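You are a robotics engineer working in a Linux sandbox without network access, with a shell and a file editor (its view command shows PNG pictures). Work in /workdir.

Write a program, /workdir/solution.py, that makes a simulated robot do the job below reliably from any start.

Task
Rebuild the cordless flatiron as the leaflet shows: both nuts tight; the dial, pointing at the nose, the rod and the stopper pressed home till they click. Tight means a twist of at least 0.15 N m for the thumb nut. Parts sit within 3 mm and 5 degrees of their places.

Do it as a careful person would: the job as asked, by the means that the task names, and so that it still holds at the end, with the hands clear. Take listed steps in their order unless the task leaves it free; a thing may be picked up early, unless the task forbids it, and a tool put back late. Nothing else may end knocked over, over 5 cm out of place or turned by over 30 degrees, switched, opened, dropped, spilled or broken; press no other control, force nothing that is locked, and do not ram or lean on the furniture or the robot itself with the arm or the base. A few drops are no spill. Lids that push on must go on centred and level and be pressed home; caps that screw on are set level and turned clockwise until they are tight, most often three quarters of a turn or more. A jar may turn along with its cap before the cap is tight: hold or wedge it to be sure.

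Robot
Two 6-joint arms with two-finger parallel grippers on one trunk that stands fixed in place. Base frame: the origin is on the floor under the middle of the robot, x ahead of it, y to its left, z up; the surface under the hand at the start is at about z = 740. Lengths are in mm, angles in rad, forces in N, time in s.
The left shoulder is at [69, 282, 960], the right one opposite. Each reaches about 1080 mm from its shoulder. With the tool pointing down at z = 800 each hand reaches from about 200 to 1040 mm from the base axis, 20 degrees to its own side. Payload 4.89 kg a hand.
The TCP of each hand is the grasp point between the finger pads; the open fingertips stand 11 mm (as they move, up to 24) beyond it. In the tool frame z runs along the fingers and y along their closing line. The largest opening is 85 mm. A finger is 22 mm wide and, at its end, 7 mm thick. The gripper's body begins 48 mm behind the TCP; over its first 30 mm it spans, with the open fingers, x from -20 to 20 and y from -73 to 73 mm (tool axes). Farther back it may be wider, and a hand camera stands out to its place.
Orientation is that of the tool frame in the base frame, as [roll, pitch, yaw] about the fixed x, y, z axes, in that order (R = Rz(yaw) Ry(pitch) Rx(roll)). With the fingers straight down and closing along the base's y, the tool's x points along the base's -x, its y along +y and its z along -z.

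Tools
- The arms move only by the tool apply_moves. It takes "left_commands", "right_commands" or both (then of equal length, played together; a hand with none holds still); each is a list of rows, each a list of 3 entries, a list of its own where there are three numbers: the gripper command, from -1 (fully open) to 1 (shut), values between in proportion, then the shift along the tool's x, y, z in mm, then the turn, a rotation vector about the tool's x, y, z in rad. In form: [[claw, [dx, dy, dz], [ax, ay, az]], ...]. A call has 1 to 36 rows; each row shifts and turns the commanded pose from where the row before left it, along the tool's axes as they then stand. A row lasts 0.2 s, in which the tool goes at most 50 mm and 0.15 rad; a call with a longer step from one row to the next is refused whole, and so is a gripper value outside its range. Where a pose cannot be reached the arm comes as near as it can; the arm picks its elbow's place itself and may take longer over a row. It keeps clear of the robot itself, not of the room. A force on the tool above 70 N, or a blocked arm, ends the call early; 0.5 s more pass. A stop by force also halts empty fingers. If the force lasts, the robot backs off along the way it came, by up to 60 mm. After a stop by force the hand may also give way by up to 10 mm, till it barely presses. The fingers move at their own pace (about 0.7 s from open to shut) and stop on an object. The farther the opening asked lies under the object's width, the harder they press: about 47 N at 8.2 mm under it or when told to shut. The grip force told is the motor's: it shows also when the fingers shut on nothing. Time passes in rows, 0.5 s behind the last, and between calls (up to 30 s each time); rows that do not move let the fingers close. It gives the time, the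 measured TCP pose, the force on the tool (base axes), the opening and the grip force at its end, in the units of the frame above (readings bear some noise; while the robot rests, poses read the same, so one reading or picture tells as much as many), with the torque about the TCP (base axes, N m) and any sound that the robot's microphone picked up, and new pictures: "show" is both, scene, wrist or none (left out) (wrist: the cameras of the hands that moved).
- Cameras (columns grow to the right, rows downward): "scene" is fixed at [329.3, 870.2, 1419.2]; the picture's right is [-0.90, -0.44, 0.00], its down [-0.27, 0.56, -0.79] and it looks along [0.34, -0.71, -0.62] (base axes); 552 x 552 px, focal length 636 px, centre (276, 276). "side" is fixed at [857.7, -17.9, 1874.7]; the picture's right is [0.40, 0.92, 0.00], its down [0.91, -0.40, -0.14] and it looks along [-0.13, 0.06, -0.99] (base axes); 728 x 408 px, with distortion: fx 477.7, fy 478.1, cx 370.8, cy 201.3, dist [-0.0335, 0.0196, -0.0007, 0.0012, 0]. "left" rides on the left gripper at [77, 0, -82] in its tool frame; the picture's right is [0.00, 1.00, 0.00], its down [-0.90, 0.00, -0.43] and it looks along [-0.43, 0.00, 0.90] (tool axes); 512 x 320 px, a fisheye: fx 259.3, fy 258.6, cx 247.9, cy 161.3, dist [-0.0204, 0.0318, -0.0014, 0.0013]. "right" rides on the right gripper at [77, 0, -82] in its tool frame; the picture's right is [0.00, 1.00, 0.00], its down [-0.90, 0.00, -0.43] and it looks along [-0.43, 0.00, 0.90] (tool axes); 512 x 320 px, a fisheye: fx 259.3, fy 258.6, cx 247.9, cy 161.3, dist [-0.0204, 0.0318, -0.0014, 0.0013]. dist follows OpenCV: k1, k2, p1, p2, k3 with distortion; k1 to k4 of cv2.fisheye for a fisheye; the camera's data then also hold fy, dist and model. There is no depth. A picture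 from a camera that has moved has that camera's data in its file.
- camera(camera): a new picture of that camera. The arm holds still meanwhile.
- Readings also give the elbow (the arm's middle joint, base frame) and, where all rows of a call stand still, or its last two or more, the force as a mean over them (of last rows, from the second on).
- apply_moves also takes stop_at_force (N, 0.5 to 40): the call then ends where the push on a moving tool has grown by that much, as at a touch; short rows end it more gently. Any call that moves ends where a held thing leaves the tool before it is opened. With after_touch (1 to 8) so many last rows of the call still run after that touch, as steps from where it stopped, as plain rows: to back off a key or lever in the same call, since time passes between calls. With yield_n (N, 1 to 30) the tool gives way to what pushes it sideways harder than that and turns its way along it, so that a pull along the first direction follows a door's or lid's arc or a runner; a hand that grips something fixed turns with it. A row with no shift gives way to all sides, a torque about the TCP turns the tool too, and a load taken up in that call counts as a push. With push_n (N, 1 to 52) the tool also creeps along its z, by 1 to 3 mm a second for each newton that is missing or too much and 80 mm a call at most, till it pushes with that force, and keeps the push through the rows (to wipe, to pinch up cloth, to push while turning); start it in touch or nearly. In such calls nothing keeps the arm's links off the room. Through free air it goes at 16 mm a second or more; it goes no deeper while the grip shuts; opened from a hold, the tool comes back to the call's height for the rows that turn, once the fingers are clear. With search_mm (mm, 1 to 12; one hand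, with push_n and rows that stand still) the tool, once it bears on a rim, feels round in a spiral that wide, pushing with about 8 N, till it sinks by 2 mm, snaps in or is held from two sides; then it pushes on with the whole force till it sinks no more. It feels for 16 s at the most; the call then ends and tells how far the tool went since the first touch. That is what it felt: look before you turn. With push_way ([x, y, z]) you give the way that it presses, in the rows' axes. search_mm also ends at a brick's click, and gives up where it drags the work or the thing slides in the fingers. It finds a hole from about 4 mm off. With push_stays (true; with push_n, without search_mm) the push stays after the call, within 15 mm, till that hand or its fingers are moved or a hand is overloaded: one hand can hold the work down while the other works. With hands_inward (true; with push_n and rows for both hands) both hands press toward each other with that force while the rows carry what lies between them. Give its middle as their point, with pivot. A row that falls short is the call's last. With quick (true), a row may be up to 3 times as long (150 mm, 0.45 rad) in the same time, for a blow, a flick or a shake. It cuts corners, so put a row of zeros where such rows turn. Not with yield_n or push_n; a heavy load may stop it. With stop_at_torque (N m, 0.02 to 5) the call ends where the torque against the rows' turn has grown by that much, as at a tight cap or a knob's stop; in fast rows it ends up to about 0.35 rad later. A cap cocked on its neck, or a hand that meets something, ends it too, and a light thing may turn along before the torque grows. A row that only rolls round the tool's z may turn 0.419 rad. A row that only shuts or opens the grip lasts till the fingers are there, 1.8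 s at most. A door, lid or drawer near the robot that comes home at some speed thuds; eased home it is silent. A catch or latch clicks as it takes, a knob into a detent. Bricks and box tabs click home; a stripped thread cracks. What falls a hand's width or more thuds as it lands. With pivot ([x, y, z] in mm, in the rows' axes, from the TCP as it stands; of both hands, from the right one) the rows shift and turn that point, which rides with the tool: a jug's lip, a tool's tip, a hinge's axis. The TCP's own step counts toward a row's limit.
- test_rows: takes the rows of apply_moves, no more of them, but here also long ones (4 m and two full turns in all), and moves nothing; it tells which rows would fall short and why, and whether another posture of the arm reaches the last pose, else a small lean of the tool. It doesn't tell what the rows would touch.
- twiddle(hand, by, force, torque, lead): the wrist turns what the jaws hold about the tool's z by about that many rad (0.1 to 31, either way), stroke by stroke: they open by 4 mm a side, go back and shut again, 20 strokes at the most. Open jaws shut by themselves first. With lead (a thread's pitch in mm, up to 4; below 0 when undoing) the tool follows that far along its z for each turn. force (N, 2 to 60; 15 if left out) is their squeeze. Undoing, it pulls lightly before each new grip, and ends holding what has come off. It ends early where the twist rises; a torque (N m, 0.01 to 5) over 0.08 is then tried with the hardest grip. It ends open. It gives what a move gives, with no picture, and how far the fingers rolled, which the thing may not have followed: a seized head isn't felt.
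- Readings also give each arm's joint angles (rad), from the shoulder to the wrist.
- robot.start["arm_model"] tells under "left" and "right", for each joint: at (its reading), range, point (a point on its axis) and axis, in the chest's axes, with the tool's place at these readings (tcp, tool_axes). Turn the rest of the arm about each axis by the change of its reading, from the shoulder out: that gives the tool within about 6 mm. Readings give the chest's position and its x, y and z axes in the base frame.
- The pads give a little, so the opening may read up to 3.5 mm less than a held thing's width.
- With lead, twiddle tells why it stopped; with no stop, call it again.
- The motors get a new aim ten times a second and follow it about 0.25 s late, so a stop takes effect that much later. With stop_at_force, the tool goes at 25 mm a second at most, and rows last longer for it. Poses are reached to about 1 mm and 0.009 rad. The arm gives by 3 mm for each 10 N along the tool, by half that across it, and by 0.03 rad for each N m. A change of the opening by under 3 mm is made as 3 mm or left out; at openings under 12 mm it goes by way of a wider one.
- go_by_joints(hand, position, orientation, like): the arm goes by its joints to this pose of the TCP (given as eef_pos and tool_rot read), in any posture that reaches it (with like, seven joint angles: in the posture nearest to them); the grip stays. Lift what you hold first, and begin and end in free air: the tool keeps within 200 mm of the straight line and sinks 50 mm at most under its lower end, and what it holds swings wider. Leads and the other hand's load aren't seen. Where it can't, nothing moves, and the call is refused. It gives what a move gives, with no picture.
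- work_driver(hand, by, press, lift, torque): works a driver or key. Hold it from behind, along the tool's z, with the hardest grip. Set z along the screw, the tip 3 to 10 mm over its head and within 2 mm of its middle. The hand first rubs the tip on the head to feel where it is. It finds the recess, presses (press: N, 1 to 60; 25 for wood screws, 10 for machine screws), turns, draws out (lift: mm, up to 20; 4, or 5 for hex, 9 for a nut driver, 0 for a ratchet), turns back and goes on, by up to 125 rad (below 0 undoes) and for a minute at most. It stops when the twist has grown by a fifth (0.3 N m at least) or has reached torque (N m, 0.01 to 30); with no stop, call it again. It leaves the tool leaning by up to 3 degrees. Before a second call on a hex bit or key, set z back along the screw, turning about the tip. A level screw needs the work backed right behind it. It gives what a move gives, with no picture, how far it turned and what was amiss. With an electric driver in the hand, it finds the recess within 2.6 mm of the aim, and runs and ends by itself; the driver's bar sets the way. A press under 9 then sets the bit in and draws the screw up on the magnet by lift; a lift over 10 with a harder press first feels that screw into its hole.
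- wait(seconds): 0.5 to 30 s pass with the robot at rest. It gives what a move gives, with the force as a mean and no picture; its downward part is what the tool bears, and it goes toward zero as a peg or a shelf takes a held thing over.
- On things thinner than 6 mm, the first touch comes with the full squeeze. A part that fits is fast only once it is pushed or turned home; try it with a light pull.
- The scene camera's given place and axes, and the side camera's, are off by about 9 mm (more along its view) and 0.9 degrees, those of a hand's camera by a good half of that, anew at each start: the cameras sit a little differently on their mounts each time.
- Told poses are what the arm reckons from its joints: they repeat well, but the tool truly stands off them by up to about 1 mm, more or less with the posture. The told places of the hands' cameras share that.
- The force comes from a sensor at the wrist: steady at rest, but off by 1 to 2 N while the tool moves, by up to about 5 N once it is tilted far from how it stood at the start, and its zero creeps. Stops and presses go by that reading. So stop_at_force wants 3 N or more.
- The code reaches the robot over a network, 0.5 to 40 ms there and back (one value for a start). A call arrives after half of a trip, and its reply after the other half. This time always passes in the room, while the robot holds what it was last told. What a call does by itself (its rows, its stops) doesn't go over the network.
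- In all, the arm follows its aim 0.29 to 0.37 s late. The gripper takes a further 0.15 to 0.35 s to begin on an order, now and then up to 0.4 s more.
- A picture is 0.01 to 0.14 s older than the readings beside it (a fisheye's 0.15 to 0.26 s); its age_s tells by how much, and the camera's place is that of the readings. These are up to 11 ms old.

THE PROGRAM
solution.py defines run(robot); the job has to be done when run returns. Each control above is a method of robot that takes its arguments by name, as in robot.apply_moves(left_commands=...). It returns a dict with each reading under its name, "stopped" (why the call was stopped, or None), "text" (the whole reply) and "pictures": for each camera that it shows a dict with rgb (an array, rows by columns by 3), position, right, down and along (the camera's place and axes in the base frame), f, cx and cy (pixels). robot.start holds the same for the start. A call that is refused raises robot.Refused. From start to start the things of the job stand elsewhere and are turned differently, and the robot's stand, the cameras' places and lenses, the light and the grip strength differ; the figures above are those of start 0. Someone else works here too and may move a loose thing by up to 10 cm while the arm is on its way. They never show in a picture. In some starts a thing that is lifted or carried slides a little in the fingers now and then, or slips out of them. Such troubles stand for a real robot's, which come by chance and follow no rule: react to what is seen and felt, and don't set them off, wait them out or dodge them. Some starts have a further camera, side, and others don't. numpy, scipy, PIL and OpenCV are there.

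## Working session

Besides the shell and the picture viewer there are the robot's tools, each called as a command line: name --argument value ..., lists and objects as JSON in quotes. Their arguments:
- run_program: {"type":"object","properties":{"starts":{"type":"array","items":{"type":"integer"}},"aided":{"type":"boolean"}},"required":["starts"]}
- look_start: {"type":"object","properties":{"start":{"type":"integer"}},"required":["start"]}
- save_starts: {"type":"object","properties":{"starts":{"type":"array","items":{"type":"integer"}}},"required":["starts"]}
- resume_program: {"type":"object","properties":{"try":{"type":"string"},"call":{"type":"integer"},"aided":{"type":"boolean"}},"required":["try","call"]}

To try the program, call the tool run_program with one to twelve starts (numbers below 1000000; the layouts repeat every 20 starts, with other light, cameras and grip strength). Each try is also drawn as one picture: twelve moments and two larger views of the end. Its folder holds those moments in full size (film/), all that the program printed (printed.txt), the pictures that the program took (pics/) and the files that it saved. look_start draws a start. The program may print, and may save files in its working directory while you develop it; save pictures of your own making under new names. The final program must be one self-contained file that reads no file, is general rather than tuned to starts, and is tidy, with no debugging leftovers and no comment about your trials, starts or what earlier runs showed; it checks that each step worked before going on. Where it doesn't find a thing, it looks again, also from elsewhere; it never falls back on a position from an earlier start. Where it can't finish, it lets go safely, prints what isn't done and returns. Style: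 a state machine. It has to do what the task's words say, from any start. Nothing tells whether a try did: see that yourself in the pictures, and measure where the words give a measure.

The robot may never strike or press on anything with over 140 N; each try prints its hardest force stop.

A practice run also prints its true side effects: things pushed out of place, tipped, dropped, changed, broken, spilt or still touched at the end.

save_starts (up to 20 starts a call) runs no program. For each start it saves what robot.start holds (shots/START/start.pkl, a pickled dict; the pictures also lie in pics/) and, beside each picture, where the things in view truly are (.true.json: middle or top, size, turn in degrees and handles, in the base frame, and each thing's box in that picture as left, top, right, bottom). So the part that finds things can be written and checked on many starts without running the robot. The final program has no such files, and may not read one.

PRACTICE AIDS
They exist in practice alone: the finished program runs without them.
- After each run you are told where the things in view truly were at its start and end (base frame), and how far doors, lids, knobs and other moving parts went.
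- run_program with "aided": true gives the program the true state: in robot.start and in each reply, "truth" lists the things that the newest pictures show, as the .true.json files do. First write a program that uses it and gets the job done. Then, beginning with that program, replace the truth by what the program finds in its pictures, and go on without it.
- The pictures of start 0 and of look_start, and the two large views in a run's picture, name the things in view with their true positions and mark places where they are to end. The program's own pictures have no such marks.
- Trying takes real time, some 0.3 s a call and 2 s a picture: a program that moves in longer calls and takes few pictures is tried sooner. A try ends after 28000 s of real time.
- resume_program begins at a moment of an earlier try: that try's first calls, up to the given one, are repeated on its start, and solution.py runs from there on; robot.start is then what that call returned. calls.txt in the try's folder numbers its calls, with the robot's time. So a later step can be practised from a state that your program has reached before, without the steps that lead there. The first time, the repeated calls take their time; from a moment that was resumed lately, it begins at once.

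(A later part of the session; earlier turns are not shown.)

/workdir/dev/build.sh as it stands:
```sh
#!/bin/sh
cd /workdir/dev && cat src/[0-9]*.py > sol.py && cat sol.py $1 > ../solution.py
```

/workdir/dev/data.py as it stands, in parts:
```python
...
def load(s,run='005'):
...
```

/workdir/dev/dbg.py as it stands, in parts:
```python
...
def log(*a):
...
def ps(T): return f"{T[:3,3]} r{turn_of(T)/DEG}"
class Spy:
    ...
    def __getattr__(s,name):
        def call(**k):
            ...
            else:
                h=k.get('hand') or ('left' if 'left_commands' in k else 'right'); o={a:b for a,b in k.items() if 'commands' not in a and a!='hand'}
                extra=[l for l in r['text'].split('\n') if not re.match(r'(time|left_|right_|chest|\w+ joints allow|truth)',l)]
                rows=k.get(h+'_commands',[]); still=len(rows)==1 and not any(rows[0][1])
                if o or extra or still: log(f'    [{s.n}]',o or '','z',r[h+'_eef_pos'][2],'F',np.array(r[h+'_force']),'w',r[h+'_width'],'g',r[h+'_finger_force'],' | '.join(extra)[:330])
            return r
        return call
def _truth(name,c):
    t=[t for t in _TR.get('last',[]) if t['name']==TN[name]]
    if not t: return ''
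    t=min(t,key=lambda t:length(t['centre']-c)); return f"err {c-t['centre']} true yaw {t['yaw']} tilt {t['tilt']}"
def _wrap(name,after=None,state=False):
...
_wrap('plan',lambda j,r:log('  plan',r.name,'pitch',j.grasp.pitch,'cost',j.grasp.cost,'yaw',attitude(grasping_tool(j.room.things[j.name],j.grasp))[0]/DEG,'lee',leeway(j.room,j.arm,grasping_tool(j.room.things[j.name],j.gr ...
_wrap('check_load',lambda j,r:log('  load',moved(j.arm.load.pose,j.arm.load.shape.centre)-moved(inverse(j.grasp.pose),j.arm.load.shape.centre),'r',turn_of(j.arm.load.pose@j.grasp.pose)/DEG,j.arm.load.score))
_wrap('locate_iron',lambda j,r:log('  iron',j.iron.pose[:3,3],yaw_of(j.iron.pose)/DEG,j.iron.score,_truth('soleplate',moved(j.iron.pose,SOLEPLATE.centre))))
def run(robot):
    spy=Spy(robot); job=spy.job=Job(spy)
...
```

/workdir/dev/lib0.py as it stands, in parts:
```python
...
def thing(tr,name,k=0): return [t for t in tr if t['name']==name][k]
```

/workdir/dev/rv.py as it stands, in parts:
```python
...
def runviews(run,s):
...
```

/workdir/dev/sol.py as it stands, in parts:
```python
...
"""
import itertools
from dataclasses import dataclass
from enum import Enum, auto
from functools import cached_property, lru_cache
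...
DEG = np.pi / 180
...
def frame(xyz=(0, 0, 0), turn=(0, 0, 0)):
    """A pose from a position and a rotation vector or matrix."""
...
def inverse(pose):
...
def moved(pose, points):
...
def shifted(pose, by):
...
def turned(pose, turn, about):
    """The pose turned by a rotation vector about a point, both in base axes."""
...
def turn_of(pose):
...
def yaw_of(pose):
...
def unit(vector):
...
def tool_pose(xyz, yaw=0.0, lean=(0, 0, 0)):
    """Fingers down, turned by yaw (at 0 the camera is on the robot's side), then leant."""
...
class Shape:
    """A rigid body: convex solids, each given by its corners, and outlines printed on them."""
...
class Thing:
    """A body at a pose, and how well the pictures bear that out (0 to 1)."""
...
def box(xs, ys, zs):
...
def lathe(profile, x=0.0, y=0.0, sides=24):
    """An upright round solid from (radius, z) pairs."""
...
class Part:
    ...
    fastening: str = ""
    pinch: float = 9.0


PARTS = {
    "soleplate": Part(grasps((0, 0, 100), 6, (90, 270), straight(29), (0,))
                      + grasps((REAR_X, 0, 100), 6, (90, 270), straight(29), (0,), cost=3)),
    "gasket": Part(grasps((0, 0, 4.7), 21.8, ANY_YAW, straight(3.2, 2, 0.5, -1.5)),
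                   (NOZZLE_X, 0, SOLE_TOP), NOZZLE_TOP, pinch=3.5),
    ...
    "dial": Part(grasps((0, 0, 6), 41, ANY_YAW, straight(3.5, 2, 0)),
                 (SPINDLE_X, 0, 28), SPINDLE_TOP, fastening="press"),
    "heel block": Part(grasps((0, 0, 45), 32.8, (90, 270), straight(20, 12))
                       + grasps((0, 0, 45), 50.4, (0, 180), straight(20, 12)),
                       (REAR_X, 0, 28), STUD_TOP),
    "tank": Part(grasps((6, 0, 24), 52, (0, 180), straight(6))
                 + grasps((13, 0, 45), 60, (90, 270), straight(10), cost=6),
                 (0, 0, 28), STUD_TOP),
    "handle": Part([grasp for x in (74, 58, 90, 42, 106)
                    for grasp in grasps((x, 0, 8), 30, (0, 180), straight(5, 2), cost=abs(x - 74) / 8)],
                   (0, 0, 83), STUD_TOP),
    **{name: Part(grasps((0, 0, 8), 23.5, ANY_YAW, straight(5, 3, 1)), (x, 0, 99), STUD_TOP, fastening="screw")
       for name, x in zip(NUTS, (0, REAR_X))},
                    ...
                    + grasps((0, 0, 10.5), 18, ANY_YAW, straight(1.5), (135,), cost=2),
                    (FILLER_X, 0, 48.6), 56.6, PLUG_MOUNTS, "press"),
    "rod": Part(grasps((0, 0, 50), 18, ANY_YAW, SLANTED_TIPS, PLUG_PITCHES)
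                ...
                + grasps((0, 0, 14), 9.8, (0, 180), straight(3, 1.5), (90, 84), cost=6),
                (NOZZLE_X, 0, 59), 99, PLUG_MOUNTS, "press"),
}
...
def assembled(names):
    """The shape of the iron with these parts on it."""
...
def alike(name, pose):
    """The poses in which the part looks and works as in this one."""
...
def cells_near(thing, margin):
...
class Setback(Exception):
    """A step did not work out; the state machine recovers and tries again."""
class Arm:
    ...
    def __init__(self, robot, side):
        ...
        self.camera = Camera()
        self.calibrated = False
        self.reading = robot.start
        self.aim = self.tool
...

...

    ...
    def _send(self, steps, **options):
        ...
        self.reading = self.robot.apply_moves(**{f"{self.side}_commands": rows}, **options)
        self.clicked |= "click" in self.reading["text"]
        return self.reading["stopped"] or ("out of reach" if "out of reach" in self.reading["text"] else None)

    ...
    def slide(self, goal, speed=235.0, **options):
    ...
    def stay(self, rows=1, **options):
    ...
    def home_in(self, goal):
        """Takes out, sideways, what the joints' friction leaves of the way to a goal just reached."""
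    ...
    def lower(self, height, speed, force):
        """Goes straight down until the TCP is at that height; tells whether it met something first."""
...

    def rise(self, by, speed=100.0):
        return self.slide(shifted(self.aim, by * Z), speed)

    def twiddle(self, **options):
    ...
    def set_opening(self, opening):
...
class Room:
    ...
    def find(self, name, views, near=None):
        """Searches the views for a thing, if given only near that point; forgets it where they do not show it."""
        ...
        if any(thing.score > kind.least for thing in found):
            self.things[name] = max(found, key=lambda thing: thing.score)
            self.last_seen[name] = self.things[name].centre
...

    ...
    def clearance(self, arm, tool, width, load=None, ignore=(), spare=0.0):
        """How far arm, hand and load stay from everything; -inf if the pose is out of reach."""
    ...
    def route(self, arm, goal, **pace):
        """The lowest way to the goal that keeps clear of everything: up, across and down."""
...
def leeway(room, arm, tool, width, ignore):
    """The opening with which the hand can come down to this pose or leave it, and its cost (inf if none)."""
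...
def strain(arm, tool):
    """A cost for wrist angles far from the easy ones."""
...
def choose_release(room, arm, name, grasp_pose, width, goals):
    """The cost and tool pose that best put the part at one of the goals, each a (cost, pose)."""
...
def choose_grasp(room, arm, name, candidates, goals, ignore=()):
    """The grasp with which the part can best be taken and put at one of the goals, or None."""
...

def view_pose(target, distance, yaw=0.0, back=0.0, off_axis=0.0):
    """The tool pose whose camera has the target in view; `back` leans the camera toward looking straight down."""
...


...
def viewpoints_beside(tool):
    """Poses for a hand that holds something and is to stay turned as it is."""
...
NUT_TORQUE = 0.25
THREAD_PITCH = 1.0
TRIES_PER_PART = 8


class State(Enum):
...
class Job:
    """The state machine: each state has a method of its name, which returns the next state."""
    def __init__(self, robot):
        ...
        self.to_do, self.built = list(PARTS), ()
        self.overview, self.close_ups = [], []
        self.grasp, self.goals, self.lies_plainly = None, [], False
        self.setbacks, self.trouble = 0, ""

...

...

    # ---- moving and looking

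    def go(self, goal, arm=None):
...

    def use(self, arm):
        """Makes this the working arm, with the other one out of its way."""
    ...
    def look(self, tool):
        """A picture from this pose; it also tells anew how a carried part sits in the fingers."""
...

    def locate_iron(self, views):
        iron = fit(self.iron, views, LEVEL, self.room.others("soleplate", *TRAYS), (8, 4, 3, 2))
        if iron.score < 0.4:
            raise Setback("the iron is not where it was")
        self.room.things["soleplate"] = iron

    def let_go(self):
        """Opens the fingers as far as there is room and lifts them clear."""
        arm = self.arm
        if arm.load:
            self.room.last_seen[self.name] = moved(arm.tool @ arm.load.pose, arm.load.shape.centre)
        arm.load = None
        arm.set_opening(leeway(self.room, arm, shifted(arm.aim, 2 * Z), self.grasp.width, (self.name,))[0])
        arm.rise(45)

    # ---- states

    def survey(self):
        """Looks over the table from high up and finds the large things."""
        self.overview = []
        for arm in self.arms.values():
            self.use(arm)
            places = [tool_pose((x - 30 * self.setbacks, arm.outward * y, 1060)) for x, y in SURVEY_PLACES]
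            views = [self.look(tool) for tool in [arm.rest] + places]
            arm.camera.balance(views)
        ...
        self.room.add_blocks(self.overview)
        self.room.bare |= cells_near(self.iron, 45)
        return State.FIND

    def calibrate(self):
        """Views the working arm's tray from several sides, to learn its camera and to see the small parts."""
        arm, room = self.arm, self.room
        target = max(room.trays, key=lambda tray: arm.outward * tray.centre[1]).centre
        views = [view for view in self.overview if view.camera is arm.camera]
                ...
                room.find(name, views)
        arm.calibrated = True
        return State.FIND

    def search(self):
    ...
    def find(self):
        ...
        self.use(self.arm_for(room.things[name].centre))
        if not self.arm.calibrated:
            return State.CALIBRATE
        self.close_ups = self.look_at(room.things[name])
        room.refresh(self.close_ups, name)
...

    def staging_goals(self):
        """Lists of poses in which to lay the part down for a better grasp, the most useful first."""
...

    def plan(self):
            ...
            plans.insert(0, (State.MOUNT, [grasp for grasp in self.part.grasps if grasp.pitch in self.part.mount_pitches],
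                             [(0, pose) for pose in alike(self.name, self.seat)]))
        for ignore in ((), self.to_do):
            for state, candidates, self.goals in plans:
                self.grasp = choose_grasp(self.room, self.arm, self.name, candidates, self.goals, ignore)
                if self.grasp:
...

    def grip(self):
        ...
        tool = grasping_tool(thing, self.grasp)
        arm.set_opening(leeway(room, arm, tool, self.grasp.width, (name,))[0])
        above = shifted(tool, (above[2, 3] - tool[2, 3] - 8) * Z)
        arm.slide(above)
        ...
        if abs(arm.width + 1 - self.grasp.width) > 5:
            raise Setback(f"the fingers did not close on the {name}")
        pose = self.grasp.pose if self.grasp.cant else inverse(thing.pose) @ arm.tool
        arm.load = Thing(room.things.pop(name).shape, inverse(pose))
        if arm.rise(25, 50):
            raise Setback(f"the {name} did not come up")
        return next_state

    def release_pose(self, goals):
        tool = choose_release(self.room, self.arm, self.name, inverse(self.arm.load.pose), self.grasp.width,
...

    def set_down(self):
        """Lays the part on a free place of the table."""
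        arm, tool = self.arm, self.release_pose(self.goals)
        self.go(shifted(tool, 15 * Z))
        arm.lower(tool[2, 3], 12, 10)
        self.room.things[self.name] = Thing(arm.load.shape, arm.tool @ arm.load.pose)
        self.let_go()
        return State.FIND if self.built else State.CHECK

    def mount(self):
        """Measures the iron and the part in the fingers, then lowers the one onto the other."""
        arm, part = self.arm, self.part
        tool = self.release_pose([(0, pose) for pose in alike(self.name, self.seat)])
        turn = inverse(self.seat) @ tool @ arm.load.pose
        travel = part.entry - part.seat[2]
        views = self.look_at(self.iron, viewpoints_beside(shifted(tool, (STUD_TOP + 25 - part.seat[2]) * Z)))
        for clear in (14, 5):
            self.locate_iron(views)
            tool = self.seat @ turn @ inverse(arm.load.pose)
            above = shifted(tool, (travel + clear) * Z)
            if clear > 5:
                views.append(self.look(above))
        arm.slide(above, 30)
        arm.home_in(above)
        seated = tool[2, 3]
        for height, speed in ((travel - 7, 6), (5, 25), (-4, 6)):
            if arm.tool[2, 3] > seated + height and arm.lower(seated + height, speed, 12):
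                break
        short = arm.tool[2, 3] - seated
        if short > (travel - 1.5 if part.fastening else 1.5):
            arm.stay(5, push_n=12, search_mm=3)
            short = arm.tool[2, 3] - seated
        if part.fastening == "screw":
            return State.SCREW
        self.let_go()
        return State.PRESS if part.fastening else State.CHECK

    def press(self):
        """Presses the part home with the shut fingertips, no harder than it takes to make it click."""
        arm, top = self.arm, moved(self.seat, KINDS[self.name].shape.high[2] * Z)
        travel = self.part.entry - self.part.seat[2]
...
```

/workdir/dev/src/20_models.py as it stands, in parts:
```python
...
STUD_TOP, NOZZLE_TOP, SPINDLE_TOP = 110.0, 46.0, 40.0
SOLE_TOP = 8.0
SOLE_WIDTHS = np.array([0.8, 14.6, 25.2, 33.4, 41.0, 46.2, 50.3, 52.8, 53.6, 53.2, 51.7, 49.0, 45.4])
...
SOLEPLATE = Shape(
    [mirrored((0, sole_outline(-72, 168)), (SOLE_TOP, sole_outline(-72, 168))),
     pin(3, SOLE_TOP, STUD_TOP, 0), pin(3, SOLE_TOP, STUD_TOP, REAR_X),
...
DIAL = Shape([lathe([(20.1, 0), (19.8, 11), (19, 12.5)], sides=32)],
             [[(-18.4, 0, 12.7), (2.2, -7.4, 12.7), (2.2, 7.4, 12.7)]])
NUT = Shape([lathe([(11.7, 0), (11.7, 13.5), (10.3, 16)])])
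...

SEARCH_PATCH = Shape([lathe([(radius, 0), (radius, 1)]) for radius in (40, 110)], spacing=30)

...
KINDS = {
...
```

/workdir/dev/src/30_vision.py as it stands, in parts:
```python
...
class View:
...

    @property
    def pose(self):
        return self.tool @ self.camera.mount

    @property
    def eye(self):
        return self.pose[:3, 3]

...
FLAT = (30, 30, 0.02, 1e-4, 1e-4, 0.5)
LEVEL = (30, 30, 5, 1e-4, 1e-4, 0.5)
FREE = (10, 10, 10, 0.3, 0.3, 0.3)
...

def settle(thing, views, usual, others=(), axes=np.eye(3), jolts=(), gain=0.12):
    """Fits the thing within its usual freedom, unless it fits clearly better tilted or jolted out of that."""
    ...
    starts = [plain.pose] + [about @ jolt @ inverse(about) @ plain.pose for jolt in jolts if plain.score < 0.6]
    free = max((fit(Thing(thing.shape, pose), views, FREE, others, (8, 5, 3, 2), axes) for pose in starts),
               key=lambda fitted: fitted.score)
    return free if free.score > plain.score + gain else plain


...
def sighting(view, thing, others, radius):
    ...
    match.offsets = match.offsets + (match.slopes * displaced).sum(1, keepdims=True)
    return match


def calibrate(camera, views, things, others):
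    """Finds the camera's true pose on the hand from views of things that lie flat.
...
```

View /workdir/m.png

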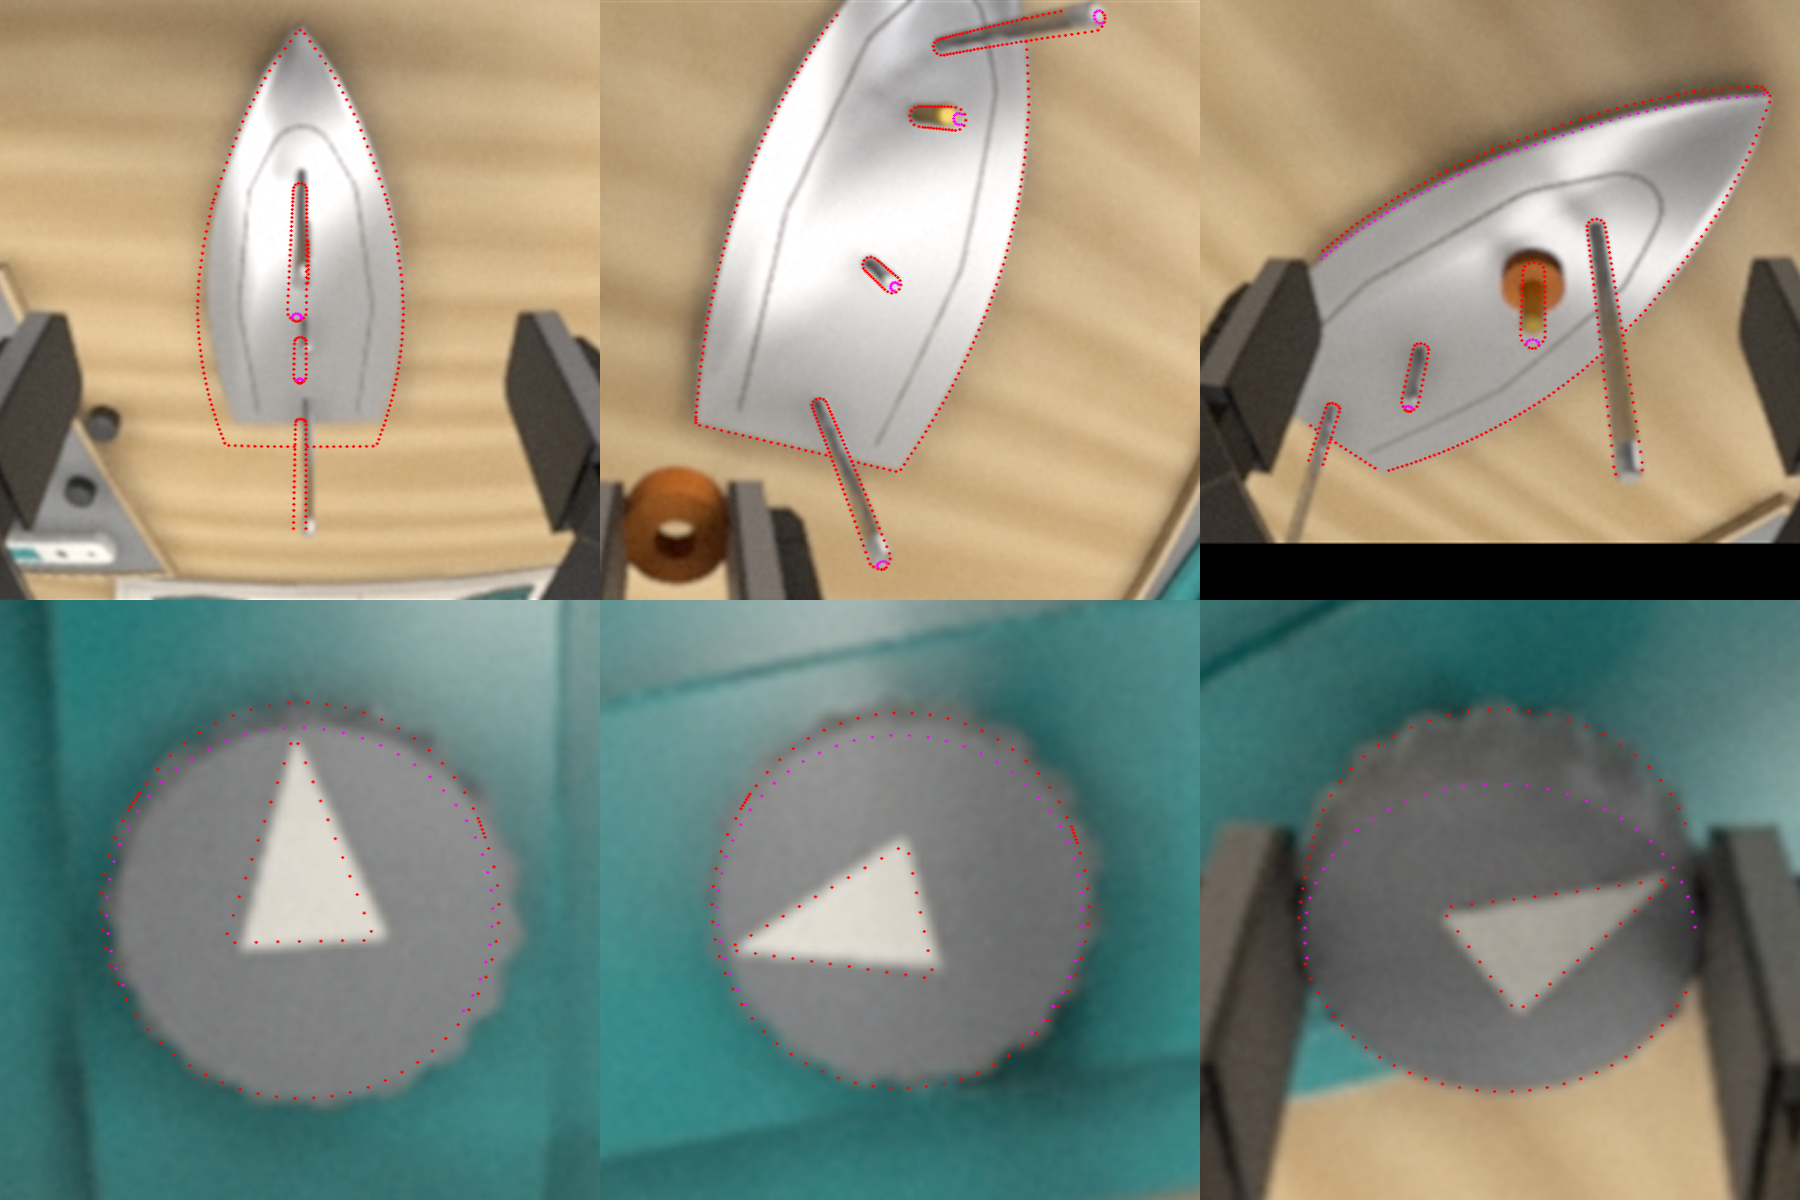

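```bash
cd /workdir/dev; export OMP_NUM_THREADS=1 OPENBLAS_NUM_THREADS=1; cat > ed.py <<'E'
def sub(path,*pairs):
    p='/workdir/dev/'+(path if '.' in path else 'src/'+[f for f in __import__('os').listdir('/workdir/dev/src') if f.startswith(path)][0]); s=open(p).read()
    for a,b in zip(pairs[::2],pairs[1::2]):
        if isinstance(a,tuple):
            i=s.index(a[0]); j=s.index(a[1],i+1) if a[1] else len(s); assert s.count(a[0])==1,a; s=s[:i]+b+s[j:]
        else:
            assert s.count(a)==1,(s.count(a),a); s=s.replace(a,b)
    open(p,'w').write(s)
E
cat > /tmp/e.py <<'E'
import sys; sys.path.insert(0,'/workdir/dev')
from ed import sub
sub('20','SOLE_TOP = 8.0','SOLE_RIM, SOLE_TOP, SKIRT_TOP, SHELF_TOP, TANK_TOP, HANDLE_TOP = 8.0, 10.0, 30.0, 58.6, 85.0, 101.0',
 '(SOLE_TOP, sole_outline(-72, 168))','(SOLE_RIM, sole_outline(-72, 168))',
 '[[(-18.4, 0, 12.7), (2.2, -7.4, 12.7), (2.2, 7.4, 12.7)]])','[[(-18.4, 0, 12.7), (2.2, -7.4, 12.7), (2.2, 7.4, 12.7)]] * 4)  # the crisp pointer outweighs the knurl',
 'SEARCH_PATCH =','TURNING_HAND = Shape([lathe([(28, 0), (55, 50), (108, 100), (108, 155), (65, 330)], sides=12)], spacing=20)\nSEARCH_PATCH =')
sub('25','(SPINDLE_X, 0, 28)','(SPINDLE_X, 0, SKIRT_TOP)','(REAR_X, 0, 28)','(REAR_X, 0, SKIRT_TOP)','(0, 0, 28), STUD_TOP','(0, 0, SKIRT_TOP), STUD_TOP',
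 '(0, 0, 83)','(0, 0, TANK_TOP)','(x, 0, 99), STUD_TOP, fastening','\n                  (x, 0, HANDLE_TOP), STUD_TOP, fastening','(FILLER_X, 0, 48.6), 56.6','(FILLER_X, 0, SHELF_TOP - 8), SHELF_TOP',
 '(NOZZLE_X, 0, 59), 99','(NOZZLE_X, 0, HANDLE_TOP - 40), HANDLE_TOP')
sub('30','''    return match


def calibrate''','''    match.weights = match.weights * (seen.score > 0.3)
    return match


def calibrate''')
sub('40','''self.clicked |= "click" in self.reading["text"]''','''self.clicked |= any(sound in self.reading["text"] for sound in ("snap", "click"))''',
 '        self.calibrated = False\n','',
 '''    def rise(self''','''    def bear_down(self, force, rows=3, **options):
        """Sinks until the hand pushes straight down with that force."""
        return self.stay(rows, push_n=force, push_way=(-self.aim[2, :3]).tolist(), **options)

    def rise(self''')
sub('60','''def view_pose(''','''def choose_brace(room, arm, point, away):
    """A pose in which the shut fingertips rest on the point and the hand leans outward and away from the other."""
    options = []
    for lean, share, flip in itertools.product((45, 35, 52), (0.5, 0, 1, 2), (1, -1)):
        side = unit(arm.outward * Y + share * away)
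        tool = tool_pose(point, np.arctan2(*(-flip * side[1::-1]))) @ frame(turn=flip * -lean * DEG * Y)
        tool = tool @ frame((-flip * 11, 0, -fingertip(0)))
        options.append((room.clearance(arm, tool, 0, ignore=("soleplate",), spare=1) - strain(arm, tool), tool))
    worth, tool = max(options, key=lambda option: option[0])
    if worth < 0:
        raise Setback("there is no room to steady the iron")
    return tool


def view_pose(''')
sub('70',
'''    def locate_iron(self, views):
        iron = fit(self.iron, views, LEVEL, self.room.others("soleplate", *TRAYS), (8, 4, 3, 2))
        if iron.score < 0.4:
            raise Setback("the iron is not where it was")
        self.room.things["soleplate"] = iron
''','''    def locate_iron(self, views):
        """Measures where the iron stands, searching ever farther from where it stood."""
        iron, others = self.iron, self.room.others("soleplate", *TRAYS)
        best = fit(iron, views, STANDING, others, (8, 4, 3, 2))
        for shifts, yaws in (((0,), range(-12, 13, 3)), (range(-80, 81, 40), range(-32, 33, 4))):
            if best.score < 0.5:
                poses = [shifted(turned(iron.pose, yaw * DEG * Z, iron.centre), shift)
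                         for yaw in yaws for shift in box(shifts, shifts, [0])]
                best = likeliest([best, fit(scan(views, iron.shape, poses, 28)[0], views, STANDING, others)])
        if best.score < 0.4:
            raise Setback("the iron is not where it was")
        self.room.things["soleplate"] = best

    def find_on_iron(self, views):
        """The part as it sits in its place, or higher up on its pin."""
        kind, others = KINDS[self.name], self.room.others(self.name, *TRAYS)
        seated = fit(Thing(kind.shape, self.seat), views, SEATED, others, (4, 3, 2))
        if seated.score > 0.55:
            return seated
        poses = [self.seat @ frame(height * Z, yaw * DEG * Z) for yaw in (range(-24, 25, 8) if kind.period else (0,))
                 for height in np.arange(3, self.part.entry - self.part.seat[2] + 3, 4)]
        higher = likeliest(fit(guess, views, FREE, others) for guess in scan(views, kind.shape, poses, 4))
        return higher if higher.score > seated.score + 0.12 else seated
''',
('''    def let_go(self):''','''    # ---- states'''),'''    def let_go(self):
        """Opens the fingers as far as there is room and lifts them clear."""
        arm = self.arm
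        self.room.last_seen[self.name] = moved(arm.tool @ arm.load.pose, arm.load.shape.centre)
        arm.load = None
        arm.set_opening(leeway(self.room, arm, shifted(arm.tool, 2 * Z), self.grasp.width, (self.name,))[0])
        arm.rise(45)

    def withdraw(self, arm):
        """Lifts the hand and what it holds straight up until they are clear of everything."""
        for rise in range(0, 150, 10):
            if self.room.clearance(arm, shifted(arm.aim, rise * Z), arm.width, arm.load) > 20:
                return arm.rise(rise, 50)
        return arm.rise(45, 50)

''',
'''        self.room.bare |= cells_near(self.iron, 45)
        return State.FIND
''','''        self.room.bare |= cells_near(self.iron, 45)
        self.uncalibrated = list(self.arms.values())
        return State.CALIBRATE
''',
'''        """Views the working arm's tray from several sides, to learn its camera and to see the small parts."""
        arm, room = self.arm, self.room
''','''        """Views an arm's tray from several sides, to learn its camera and to see the small parts."""
        arm, room = self.uncalibrated[-1], self.room
        self.use(arm)
''',
'''        arm.calibrated = True
        return State.FIND
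''','''        self.uncalibrated.pop()
        return State.CALIBRATE if self.uncalibrated else State.FIND
''',
'''        if not self.arm.calibrated:
            return State.CALIBRATE
''','',
'''        self.overview, self.close_ups = [], []
''','''        self.uncalibrated = list(self.arms.values())
        self.overview, self.close_ups = [], []
''',
'''        arm.set_opening(leeway(room, arm, tool, self.grasp.width, (name,))[0])
        above =''','''        opening = leeway(room, arm, tool, self.grasp.width, (name,))[0]
        arm.set_opening(opening)
        above =''',
'''            raise Setback(f"the fingers did not close''','''            arm.set_opening(opening)
            raise Setback(f"the fingers did not close''',
'''        if arm.rise(25, 50):
            raise Setback(f"the {name} did not come up")
''','''        self.mount_tries = 0
        if self.withdraw(arm):
            raise Setback(f"the {name} did not come up")
''',
('''    def set_down(self):''','''def run(robot)'''),'''    def set_down(self):
        """Lays the part on a free place of the table."""
        arm, tool = self.arm, self.release_pose(self.staging_goals())
        self.go(shifted(tool, 22 * Z))
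        arm.lower(tool[2, 3] + 2, 15, 5)
        arm.bear_down(4)
        self.room.things[self.name] = Thing(arm.load.shape, tool @ arm.load.pose)
        self.let_go()
        return State.FIND if self.built else State.CHECK

    def mount(self):
        """Measures the iron and the part in the fingers, then lowers the one onto the other."""
        arm, part = self.arm, self.part
        self.mount_tries += 1
        tool = self.release_pose([self.seat_goals()])
        turn = inverse(self.seat) @ tool @ arm.load.pose
        travel = part.entry - part.seat[2]
        views = self.look_at(self.iron, viewpoints_beside(shifted(tool, (STUD_TOP + 25 - part.seat[2]) * Z)))
        for clear in (14, 5):
            self.locate_iron(views)
            tool = self.seat @ turn @ inverse(arm.load.pose)
            above = shifted(tool, (travel + clear) * Z)
            if clear > 5:
                views.append(self.look(above))
        arm.slide(above, 30)
        arm.home_in(above)
        arm.clicked, seated = False, tool[2, 3]
        for height, speed in ((max(travel - 7, 2), 6), (2, 25)):
            if arm.aim[2, 3] > seated + height + 1 and arm.lower(seated + height, speed, 9):
                break
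        arm.bear_down(7)
        if arm.tool[2, 3] > seated + part.slack:
            arm.bear_down(12, search_mm=4)
            arm.bear_down(7)
        if not self.holding or arm.tool[2, 3] > seated + part.slack:
            raise Setback(f"the {self.name} did not go down into its place")
        if part.fastening == "screw":
            return State.SCREW
        self.let_go()
        return State.PRESS if part.fastening else State.CHECK

    def press(self):
        """Presses the part home with the shut fingertips, no harder than it takes to make it click."""
        arm, top = self.arm, moved(self.seat, KINDS[self.name].shape.high[2] * Z)
        tool = tool_pose(top + fingertip(0) * Z, yaw_of(self.iron.pose))
        arm.opening = 0
        with self.room.including(Thing(KINDS[self.name].shape, shifted(self.seat, self.part.slack * Z))):
            self.go(shifted(tool, 14 * Z))
        arm.lower(tool[2, 3] + 4, 15, 4)
        for force in (15, 26, 38, 52):
            arm.bear_down(force, 5)
            if arm.clicked:
                break
        arm.rise(45)
        if not arm.clicked:
            raise Setback(f"the {self.name} did not click")
        return State.CHECK

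    def screw(self):
        """Turns the nut clockwise until it is tight, while the other hand keeps the iron from turning along."""
        arm, helper = self.arm, next(other for other in self.arms.values() if other is not self.arm)
        away = np.sign(REAR_X / 2 - self.part.seat[0]) * self.seat[:3, 0]
        with self.room.including(Thing(TURNING_HAND, self.seat)):
            brace = choose_brace(self.room, helper, self.seat[:3, 3] + BRACE_DISTANCE * away, away)
            helper.opening = 0
            self.go(shifted(brace, 14 * Z), helper)
            helper.lower(brace[2, 3] + 2, 20, 4)
            helper.bear_down(15, push_stays=True)
            for _ in range(4):
                text = arm.twiddle(by=25, force=15, torque=NUT_TORQUE, lead=THREAD_PITCH)
                if "twist" in text:
                    break
            helper.rise(30)
            self.go(helper.rest, helper)
        self.let_go()
        return State.CHECK

    def check(self):
        """Looks whether the part sits in its place."""
        room, name = self.room, self.name
        if self.built:
            with room.including(Thing(KINDS[name].shape, self.seat)) as placed:
                views = self.look_at(placed)
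                self.locate_iron(views)
            self.seen = self.find_on_iron(views)
        else:
            views = self.look_at(self.iron)
            if not room.find(name, views, self.iron.centre):
                raise Setback("the soleplate is not where it was put")
        self.built += (self.to_do.pop(0),)
        self.iron.shape = assembled(self.built)
        self.setbacks = 0
        return State.FIND if self.to_do else State.FINISH

    def recover(self):
        """Gets the hands out of whatever went wrong and picks the state from which to go on."""
        arm = self.arm
        if arm.load and not self.holding:
            self.let_go()
        for each in self.arms.values():
            self.withdraw(each)
        if self.uncalibrated:
            return State.SURVEY
        if arm.load:
            return State.MOUNT if self.mount_tries == 1 else State.SET_DOWN
        return State.FIND

    def finish(self):
        """Takes the hands clear and tells what, if anything, is left undone."""
        if self.to_do:
            print(f"Not done: {', '.join(self.to_do)} ({self.trouble}).")
        else:
            self.use(None)
        return State.DONE


''',
('''    def release_pose(self, goals):''','''    def set_down'''),'''    def release_pose(self, goal_lists):
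        """The tool pose that puts the held part at a goal of the first list that allows it."""
        for goals in goal_lists:
            tool = choose_release(self.room, self.arm, self.name, inverse(self.arm.load.pose), self.grasp.width,
                                  [(cost, shifted(goal, 2 * Z)) for cost, goal in goals])[1]
            if tool is not None:
                return shifted(tool, -2 * Z)
        raise Setback(f"the {self.name} sits too badly in the fingers")

''',
'''                             [(0, pose) for pose in alike(self.name, self.seat)]))''','''                             self.seat_goals()))''',
'''            for state, candidates, self.goals in plans:
                self.grasp = choose_grasp(self.room, self.arm, self.name, candidates, self.goals, ignore)''','''            for state, candidates, goals in plans:
                self.grasp = choose_grasp(self.room, self.arm, self.name, candidates, goals, ignore)''',
'''    def staging_goals(self):''','''    def seat_goals(self):
        return [(0, pose) for pose in alike(self.name, self.seat)]

    def staging_goals(self):''',
'self.grasp, self.goals, self.lies_plainly = None, [], False','self.grasp, self.lies_plainly, self.mount_tries = None, False, 0',
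'''    # ---- moving and looking
''','''    @property
    def holding(self):
        return self.arm.squeeze > 2 and self.arm.width > self.arm.opening + 0.5

    # ---- moving and looking
''',
'THREAD_PITCH = 1.0\n','THREAD_PITCH = 1.0\nBRACE_DISTANCE = 116.0\n')
sub('25','''    pinch: float = 9.0
''','''    pinch: float = 9.0

    @property
    def slack(self):
        """How far above its seat the part may come to rest before it is made fast."""
        return {"press": 5.0, "screw": 7.5}.get(self.fastening, 2.5)
''')
sub('30','LEVEL = (30, 30, 5, 1e-4, 1e-4, 0.5)','STANDING = (30, 30, 0.3, 1e-4, 1e-4, 0.5)\nSEATED = (1, 1, 1, 0.01, 0.01, 0.1)',
'''    free = max((fit(Thing(thing.shape, pose), views, FREE, others, (8, 5, 3, 2), axes) for pose in starts),
               key=lambda fitted: fitted.score)
''','''    free = likeliest(fit(Thing(thing.shape, pose), views, FREE, others, (8, 5, 3, 2), axes) for pose in starts)
''','''def settle(''','''def likeliest(things):
    return max(things, key=lambda thing: thing.score)


def settle(''')
sub('50','''    @property
    def trays''','''    @contextmanager
    def including(self, thing):
        """Counts the thing among the obstacles for a while."""
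        self.things["passing"] = thing
        try:
            yield thing
        finally:
            del self.things["passing"]

    @property
    def trays''','max(found, key=lambda thing: thing.score)','likeliest(found)')
sub('10','import itertools\n','import itertools\nfrom contextlib import contextmanager, suppress\n')
sub('dbg.py',"j.arm.load.score))","j.arm.load.score,_truth(j.name,moved(j.arm.tool@j.arm.load.pose,j.arm.load.shape.centre),j.arm.tool[:3,:3])))\n_wrap('find_on_iron',lambda j,r:log('  seated',ps(inverse(j.seat)@r.pose),r.score,_truth(j.name,r.centre)))",
 "def _truth(name,c):","def _truth(name,c,R=np.eye(3)):","{c-t['centre']}","{(c-t['centre'])@R}","and a!='hand'","and a not in('hand','push_way')",
 "' | '.join(extra)[:330])","re.sub(r'; the commanded pose[^|]*| \\(\\w+ hand\\)|the force on the tool changed by as much as was asked','',' | '.join(extra))[:400])")
E
python3 /tmp/e.py && sh build.sh dbg.py && cat > /tmp/a.py <<'E'
import sys; sys.path.insert(0,'/workdir/dev')
from rv import *
import time
class R: start=pickle.load(open('/workdir/shots/4/start.pkl','rb')); Refused=KeyError
j=Job(R); V=runviews(7,4); j.room.things=V[253].things
for x in (0,147):
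  for side in('left','right'):
    seat=j.iron.pose@frame((x,0,101)); away=np.sign(73-x)*seat[:3,0]; arm=j.arms[side]; arm.aim=arm.rest; arm.opening=0
    with j.room.including(Thing(TURNING_HAND,seat)):
        pt=seat[:3,3]+116*away; b=choose_brace(j.room,arm,pt,away); c=Thing(gripper_shape(0),b).corners
        print(x,side,b[:3,3],b[:3,2],b[:3,0],j.room.clearance(arm,b,0,ignore=('soleplate',)),pt,c[c[:,2].argmin()],len(j.room.route(arm,shifted(b,14*Z))))
# dial
for n in (140,142,144):
    v=V[n]; h=fit(v.load,[v],(3,.5,.03,1e-4,1e-4,.1),(),(8,4,3,2),v.tool[:3,:3]); print(yaw_of(h.pose)/DEG,h.score,h.centre,[(t['yaw'],t['centre']) for t in v.p['truth'] if 'dial' in t['name']])
for name,ns in (('gasket',(84,86)),('skirt',(124,126)),('dial',(158,160)),('heel block',(188,190)),('tank',(218,220)),('handle',(249,251))):
    vs=[V[n] for n in ns]; j.room.things=dict(vs[0].things); j.room.things.pop(name); j.to_do=[name]; j.iron.pose[2,3]=740.3; t=time.time()
    with j.room.including(Thing(KINDS[name].shape,j.seat)): j.locate_iron(vs)
    s=j.find_on_iron(vs); d=inverse(j.seat)@s.pose; print(name,j.iron.pose[:3,3],round(j.iron.score,2),d[:3,3],turn_of(d)/DEG,round(s.score,2),round(time.time()-t,1))
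E
python3 /tmp/a.py
```

```text
Traceback (most recent call last):
  File "/tmp/a.py", line 11, in <module>
    print(x,side,b[:3,3],b[:3,2],b[:3,0],j.room.clearance(arm,b,0,ignore=('soleplate',)),pt,c[c[:,2].argmin()],len(j.room.route(arm,shifted(b,14*Z))))
                                                                                                                   ~~~~~~~~~~~~^^^^^^^^^^^^^^^^^^^^^
  File "/workdir/dev/sol.py", line 1238, in route
    raise Setback(f"no clear way for the {arm.side} arm")
sol.Setback: no clear way for the left arm
```

```bash
cd /workdir/dev; export OMP_NUM_THREADS=1 OPENBLAS_NUM_THREADS=1; cat > /tmp/e.py <<'E'
import sys; sys.path.insert(0,'/workdir/dev')
from ed import sub
sub('70','helper.opening = 0','helper.set_opening(0)','        arm.opening = 0\n','        arm.set_opening(0)\n')
E
python3 /tmp/e.py; sh build.sh dbg.py; sed -i "s/arm.opening=0/arm.opening=0; arm.reading[side+'_width']=0/" /tmp/a.py; python3 /tmp/a.py
```

```text
Traceback (most recent call last):
  File "/tmp/a.py", line 11, in <module>
    print(x,side,b[:3,3],b[:3,2],b[:3,0],j.room.clearance(arm,b,0,ignore=('soleplate',)),pt,c[c[:,2].argmin()],len(j.room.route(arm,shifted(b,14*Z))))
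                                                                                                                   ~~~~~~~~~~~~^^^^^^^^^^^^^^^^^^^^^
  File "/workdir/dev/sol.py", line 1238, in route
    raise Setback(f"no clear way for the {arm.side} arm")
sol.Setback: no clear way for the left arm
```

```bash
cd /workdir/dev; export OMP_NUM_THREADS=1 OPENBLAS_NUM_THREADS=1; sed -i "s/,len(j.room.route(arm,shifted(b,14\*Z))))/,[round(j.room.clearance(arm,p,0)) if arm.links(p) is not None else None for p in arm.line(arm.rest,shifted(b,14*Z))])/" /tmp/a.py; python3 /tmp/a.py; python3 -c "
import pickle; s=pickle.load(open('/workdir/shots/4/start.pkl','rb')); print(s['arm_model']['left']['range'])"
```

```text
0 left [679.8   10.75 866.14] [-0.7  -0.36 -0.62] [ 0.55  0.28 -0.79] 30.0 [668.83   5.14 842.55] [668.83   5.14 842.55] [30, 30, 30, 30, 30, 30, 30, 30, 30, 30, 30, 30, 30, 25, 17, 9, 8, 9, 12, 14, 10]
0 right [679.9   -0.27 866.14] [-0.71  0.35 -0.62] [ 0.55 -0.27 -0.79] 30.0 [668.83   5.14 842.55] [668.83   5.14 842.55] [30, 30, 30, 30, 30, 30, 30, 30, 30, 30, 30, 30, 30, 25, 17, 10, 6, 9, 12, 14, 10]
147 left [572.76   9.65 866.1 ] [ 0.71 -0.35 -0.62] [-0.55  0.27 -0.79] 30.0 [583.83   4.23 842.51] [583.83   4.23 842.51] [30, 30, 30, 30, 30, 30, 30, 30, 30, 21, 10]
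147 right [572.85  -1.37 866.1 ] [ 0.7   0.36 -0.62] [-0.55 -0.28 -0.79] 30.0 [583.83   4.23 842.51] [583.83   4.23 842.51] [30, 30, 30, 30, 30, 30, 30, 30, 30, 21, 10]
0.10532637871094265 0.7469655234931655 [591.26  65.49 882.09] [(1.0, [591.0, 65.0, 883.0])]
-0.016111142455860702 0.7338779971389947 [740.58 -54.58 881.8 ] [(1.0, [741.0, -55.0, 882.0])]
2.846039206633856 0.7444336434790462 [640.6    4.72 802.11] [(3.0, [641.0, 4.0, 802.0])]
gasket [552.66   4.8  741.05] 0.64 [ 0.07 -0.24 -1.44] [ 0.02 -0.23  0.85] 0.88 0.1
skirt [554.03   4.51 740.28] 0.65 [-0.33 -0.27 -1.54] [-0.02 -0.02  0.15] 0.77 0.1
dial [554.07   4.44 740.  ] 0.7 [-0.66  0.32  1.58] [0.08 0.79 3.62] 0.75 0.1
heel block [553.71   4.46 739.6 ] 0.72 [ 0.25 -0.21 -0.83] [-0.19  0.13 -0.5 ] 0.78 0.1
tank [552.76   4.22 739.89] 0.76 [-0.52 -0.13 -0.38] [-0.01  0.14  0.04] 0.73 0.2
handle [552.93   3.65 740.1 ] 0.65 [-0.17  0.53 -0.13] [ 0.11  0.21 -0.08] 0.86 0.2
[[-2.96706, 2.96706], [-1.65806, 1.95477], [0.0, 0.0], [0.03491, 2.86234], [-1.15192, 4.76475], [-2.96706, 2.96706], [-3.05433, 3.05433]]
```

```bash
cd /workdir/dev; export OMP_NUM_THREADS=1 OPENBLAS_NUM_THREADS=1; cat > /tmp/e.py <<'E'
import sys; sys.path.insert(0,'/workdir/dev')
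from ed import sub
sub('70','''            self.go(shifted(brace, 14 * Z), helper)
''','''            self.go(shifted(brace, 14 * Z) @ frame(-60 * Z), helper)
            helper.slide(shifted(brace, 14 * Z), 100, settle=2)
''','''            helper.rise(30)
''','''            helper.rise(14)
            helper.slide(helper.aim @ frame(-60 * Z))
''')
sub('60','(45, 35, 52), (0.5, 0, 1, 2)','(35, 42, 50), (0, 0.5, 1, 2)','''        options.append((room.clearance(arm, tool, 0, ignore=("soleplate",), spare=1) - strain(arm, tool), tool))
''','''        free = min(room.clearance(arm, tool @ frame(-back * Z), 0, spare=1) for back in (45, 75))
        options.append((free - 3 * strain(arm, tool), tool))
''')
E
python3 /tmp/e.py; sh build.sh dbg.py; sed -i "s/arm.line(arm.rest,shifted(b,14\*Z))/j.room.route(arm,shifted(b,14*Z)@frame(-60*Z))/" /tmp/a.py; python3 /tmp/a.py | head -4
```

```text
0 left [674.48  10.86 867.92] [-0.47 -0.48 -0.74] [-0.52 -0.53  0.67] -1.64508056640625 [668.83   5.14 842.55] [668.83   5.14 842.55] [30, 30, 30, 30, 30, 30, 30, 30, 29, 24, 20, 30, 24, 18, 22, 28]
0 right [674.54  -0.51 867.92] [-0.48  0.47 -0.74] [-0.53  0.52  0.67] -1.7365875244140625 [668.83   5.14 842.55] [668.83   5.14 842.55] [30, 30, 30, 30, 30, 30, 30, 30, 29, 24, 20, 30, 24, 18, 22, 28]
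147 left [578.11   9.89 867.88] [ 0.48 -0.47 -0.74] [-0.53  0.52 -0.67] 11.551216125488281 [583.83   4.23 842.51] [583.83   4.23 842.51] [30, 30, 30, 30, 30, 30, 30, 30, 30, 28]
147 right [578.17  -1.48 867.88] [ 0.47  0.48 -0.74] [-0.52 -0.53 -0.67] 11.839897155761719 [583.83   4.23 842.51] [583.83   4.23 842.51] [30, 30, 30, 30, 30, 30, 30, 30, 30, 28]
```

```bash
cd /workdir/dev; export OMP_NUM_THREADS=1 OPENBLAS_NUM_THREADS=1; cat > /tmp/e.py <<'E'
import sys; sys.path.insert(0,'/workdir/dev')
from ed import sub
sub('60','''        free = min(room.clearance(arm, tool @ frame(-back * Z), 0, spare=1) for back in (45, 75))
''','''        free = min(room.clearance(arm, tool, 0, ignore=("soleplate",), spare=1),
                   room.clearance(arm, tool @ frame(-75 * Z), 0, spare=1))
''')
E
python3 /tmp/e.py; sh build.sh dbg.py;  python3 /tmp/a.py 2>&1| head -4
```

```text
0 left [676.91  13.32 866.56] [-0.54 -0.54 -0.64] [ 0.45  0.46 -0.77] 23.765396118164062 [668.83   5.14 842.55] [668.83   5.14 842.55] [30, 30, 30, 30, 30, 30, 30, 30, 30, 30, 30, 30, 30, 30, 23, 23, 21, 22, 30, 22, 24, 30]
0 right [677.    -2.94 866.56] [-0.54  0.54 -0.64] [ 0.46 -0.45 -0.77] 23.42470932006836 [668.83   5.14 842.55] [668.83   5.14 842.55] [30, 30, 30, 30, 30, 30, 30, 30, 30, 30, 30, 30, 30, 30, 22, 23, 21, 22, 30, 22, 24, 30]
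147 left [573.5    9.29 866.52] [ 0.69 -0.34 -0.64] [-0.58  0.28 -0.77] 30.0 [583.83   4.23 842.51] [583.83   4.23 842.51] [30, 30, 30, 30, 30, 30, 30, 30, 30, 30]
147 right [573.59  -1.   866.52] [ 0.68  0.35 -0.64] [-0.57 -0.29 -0.77] 30.0 [583.83   4.23 842.51] [583.83   4.23 842.51] [30, 30, 30, 30, 30, 30, 30, 30, 30, 30]
```

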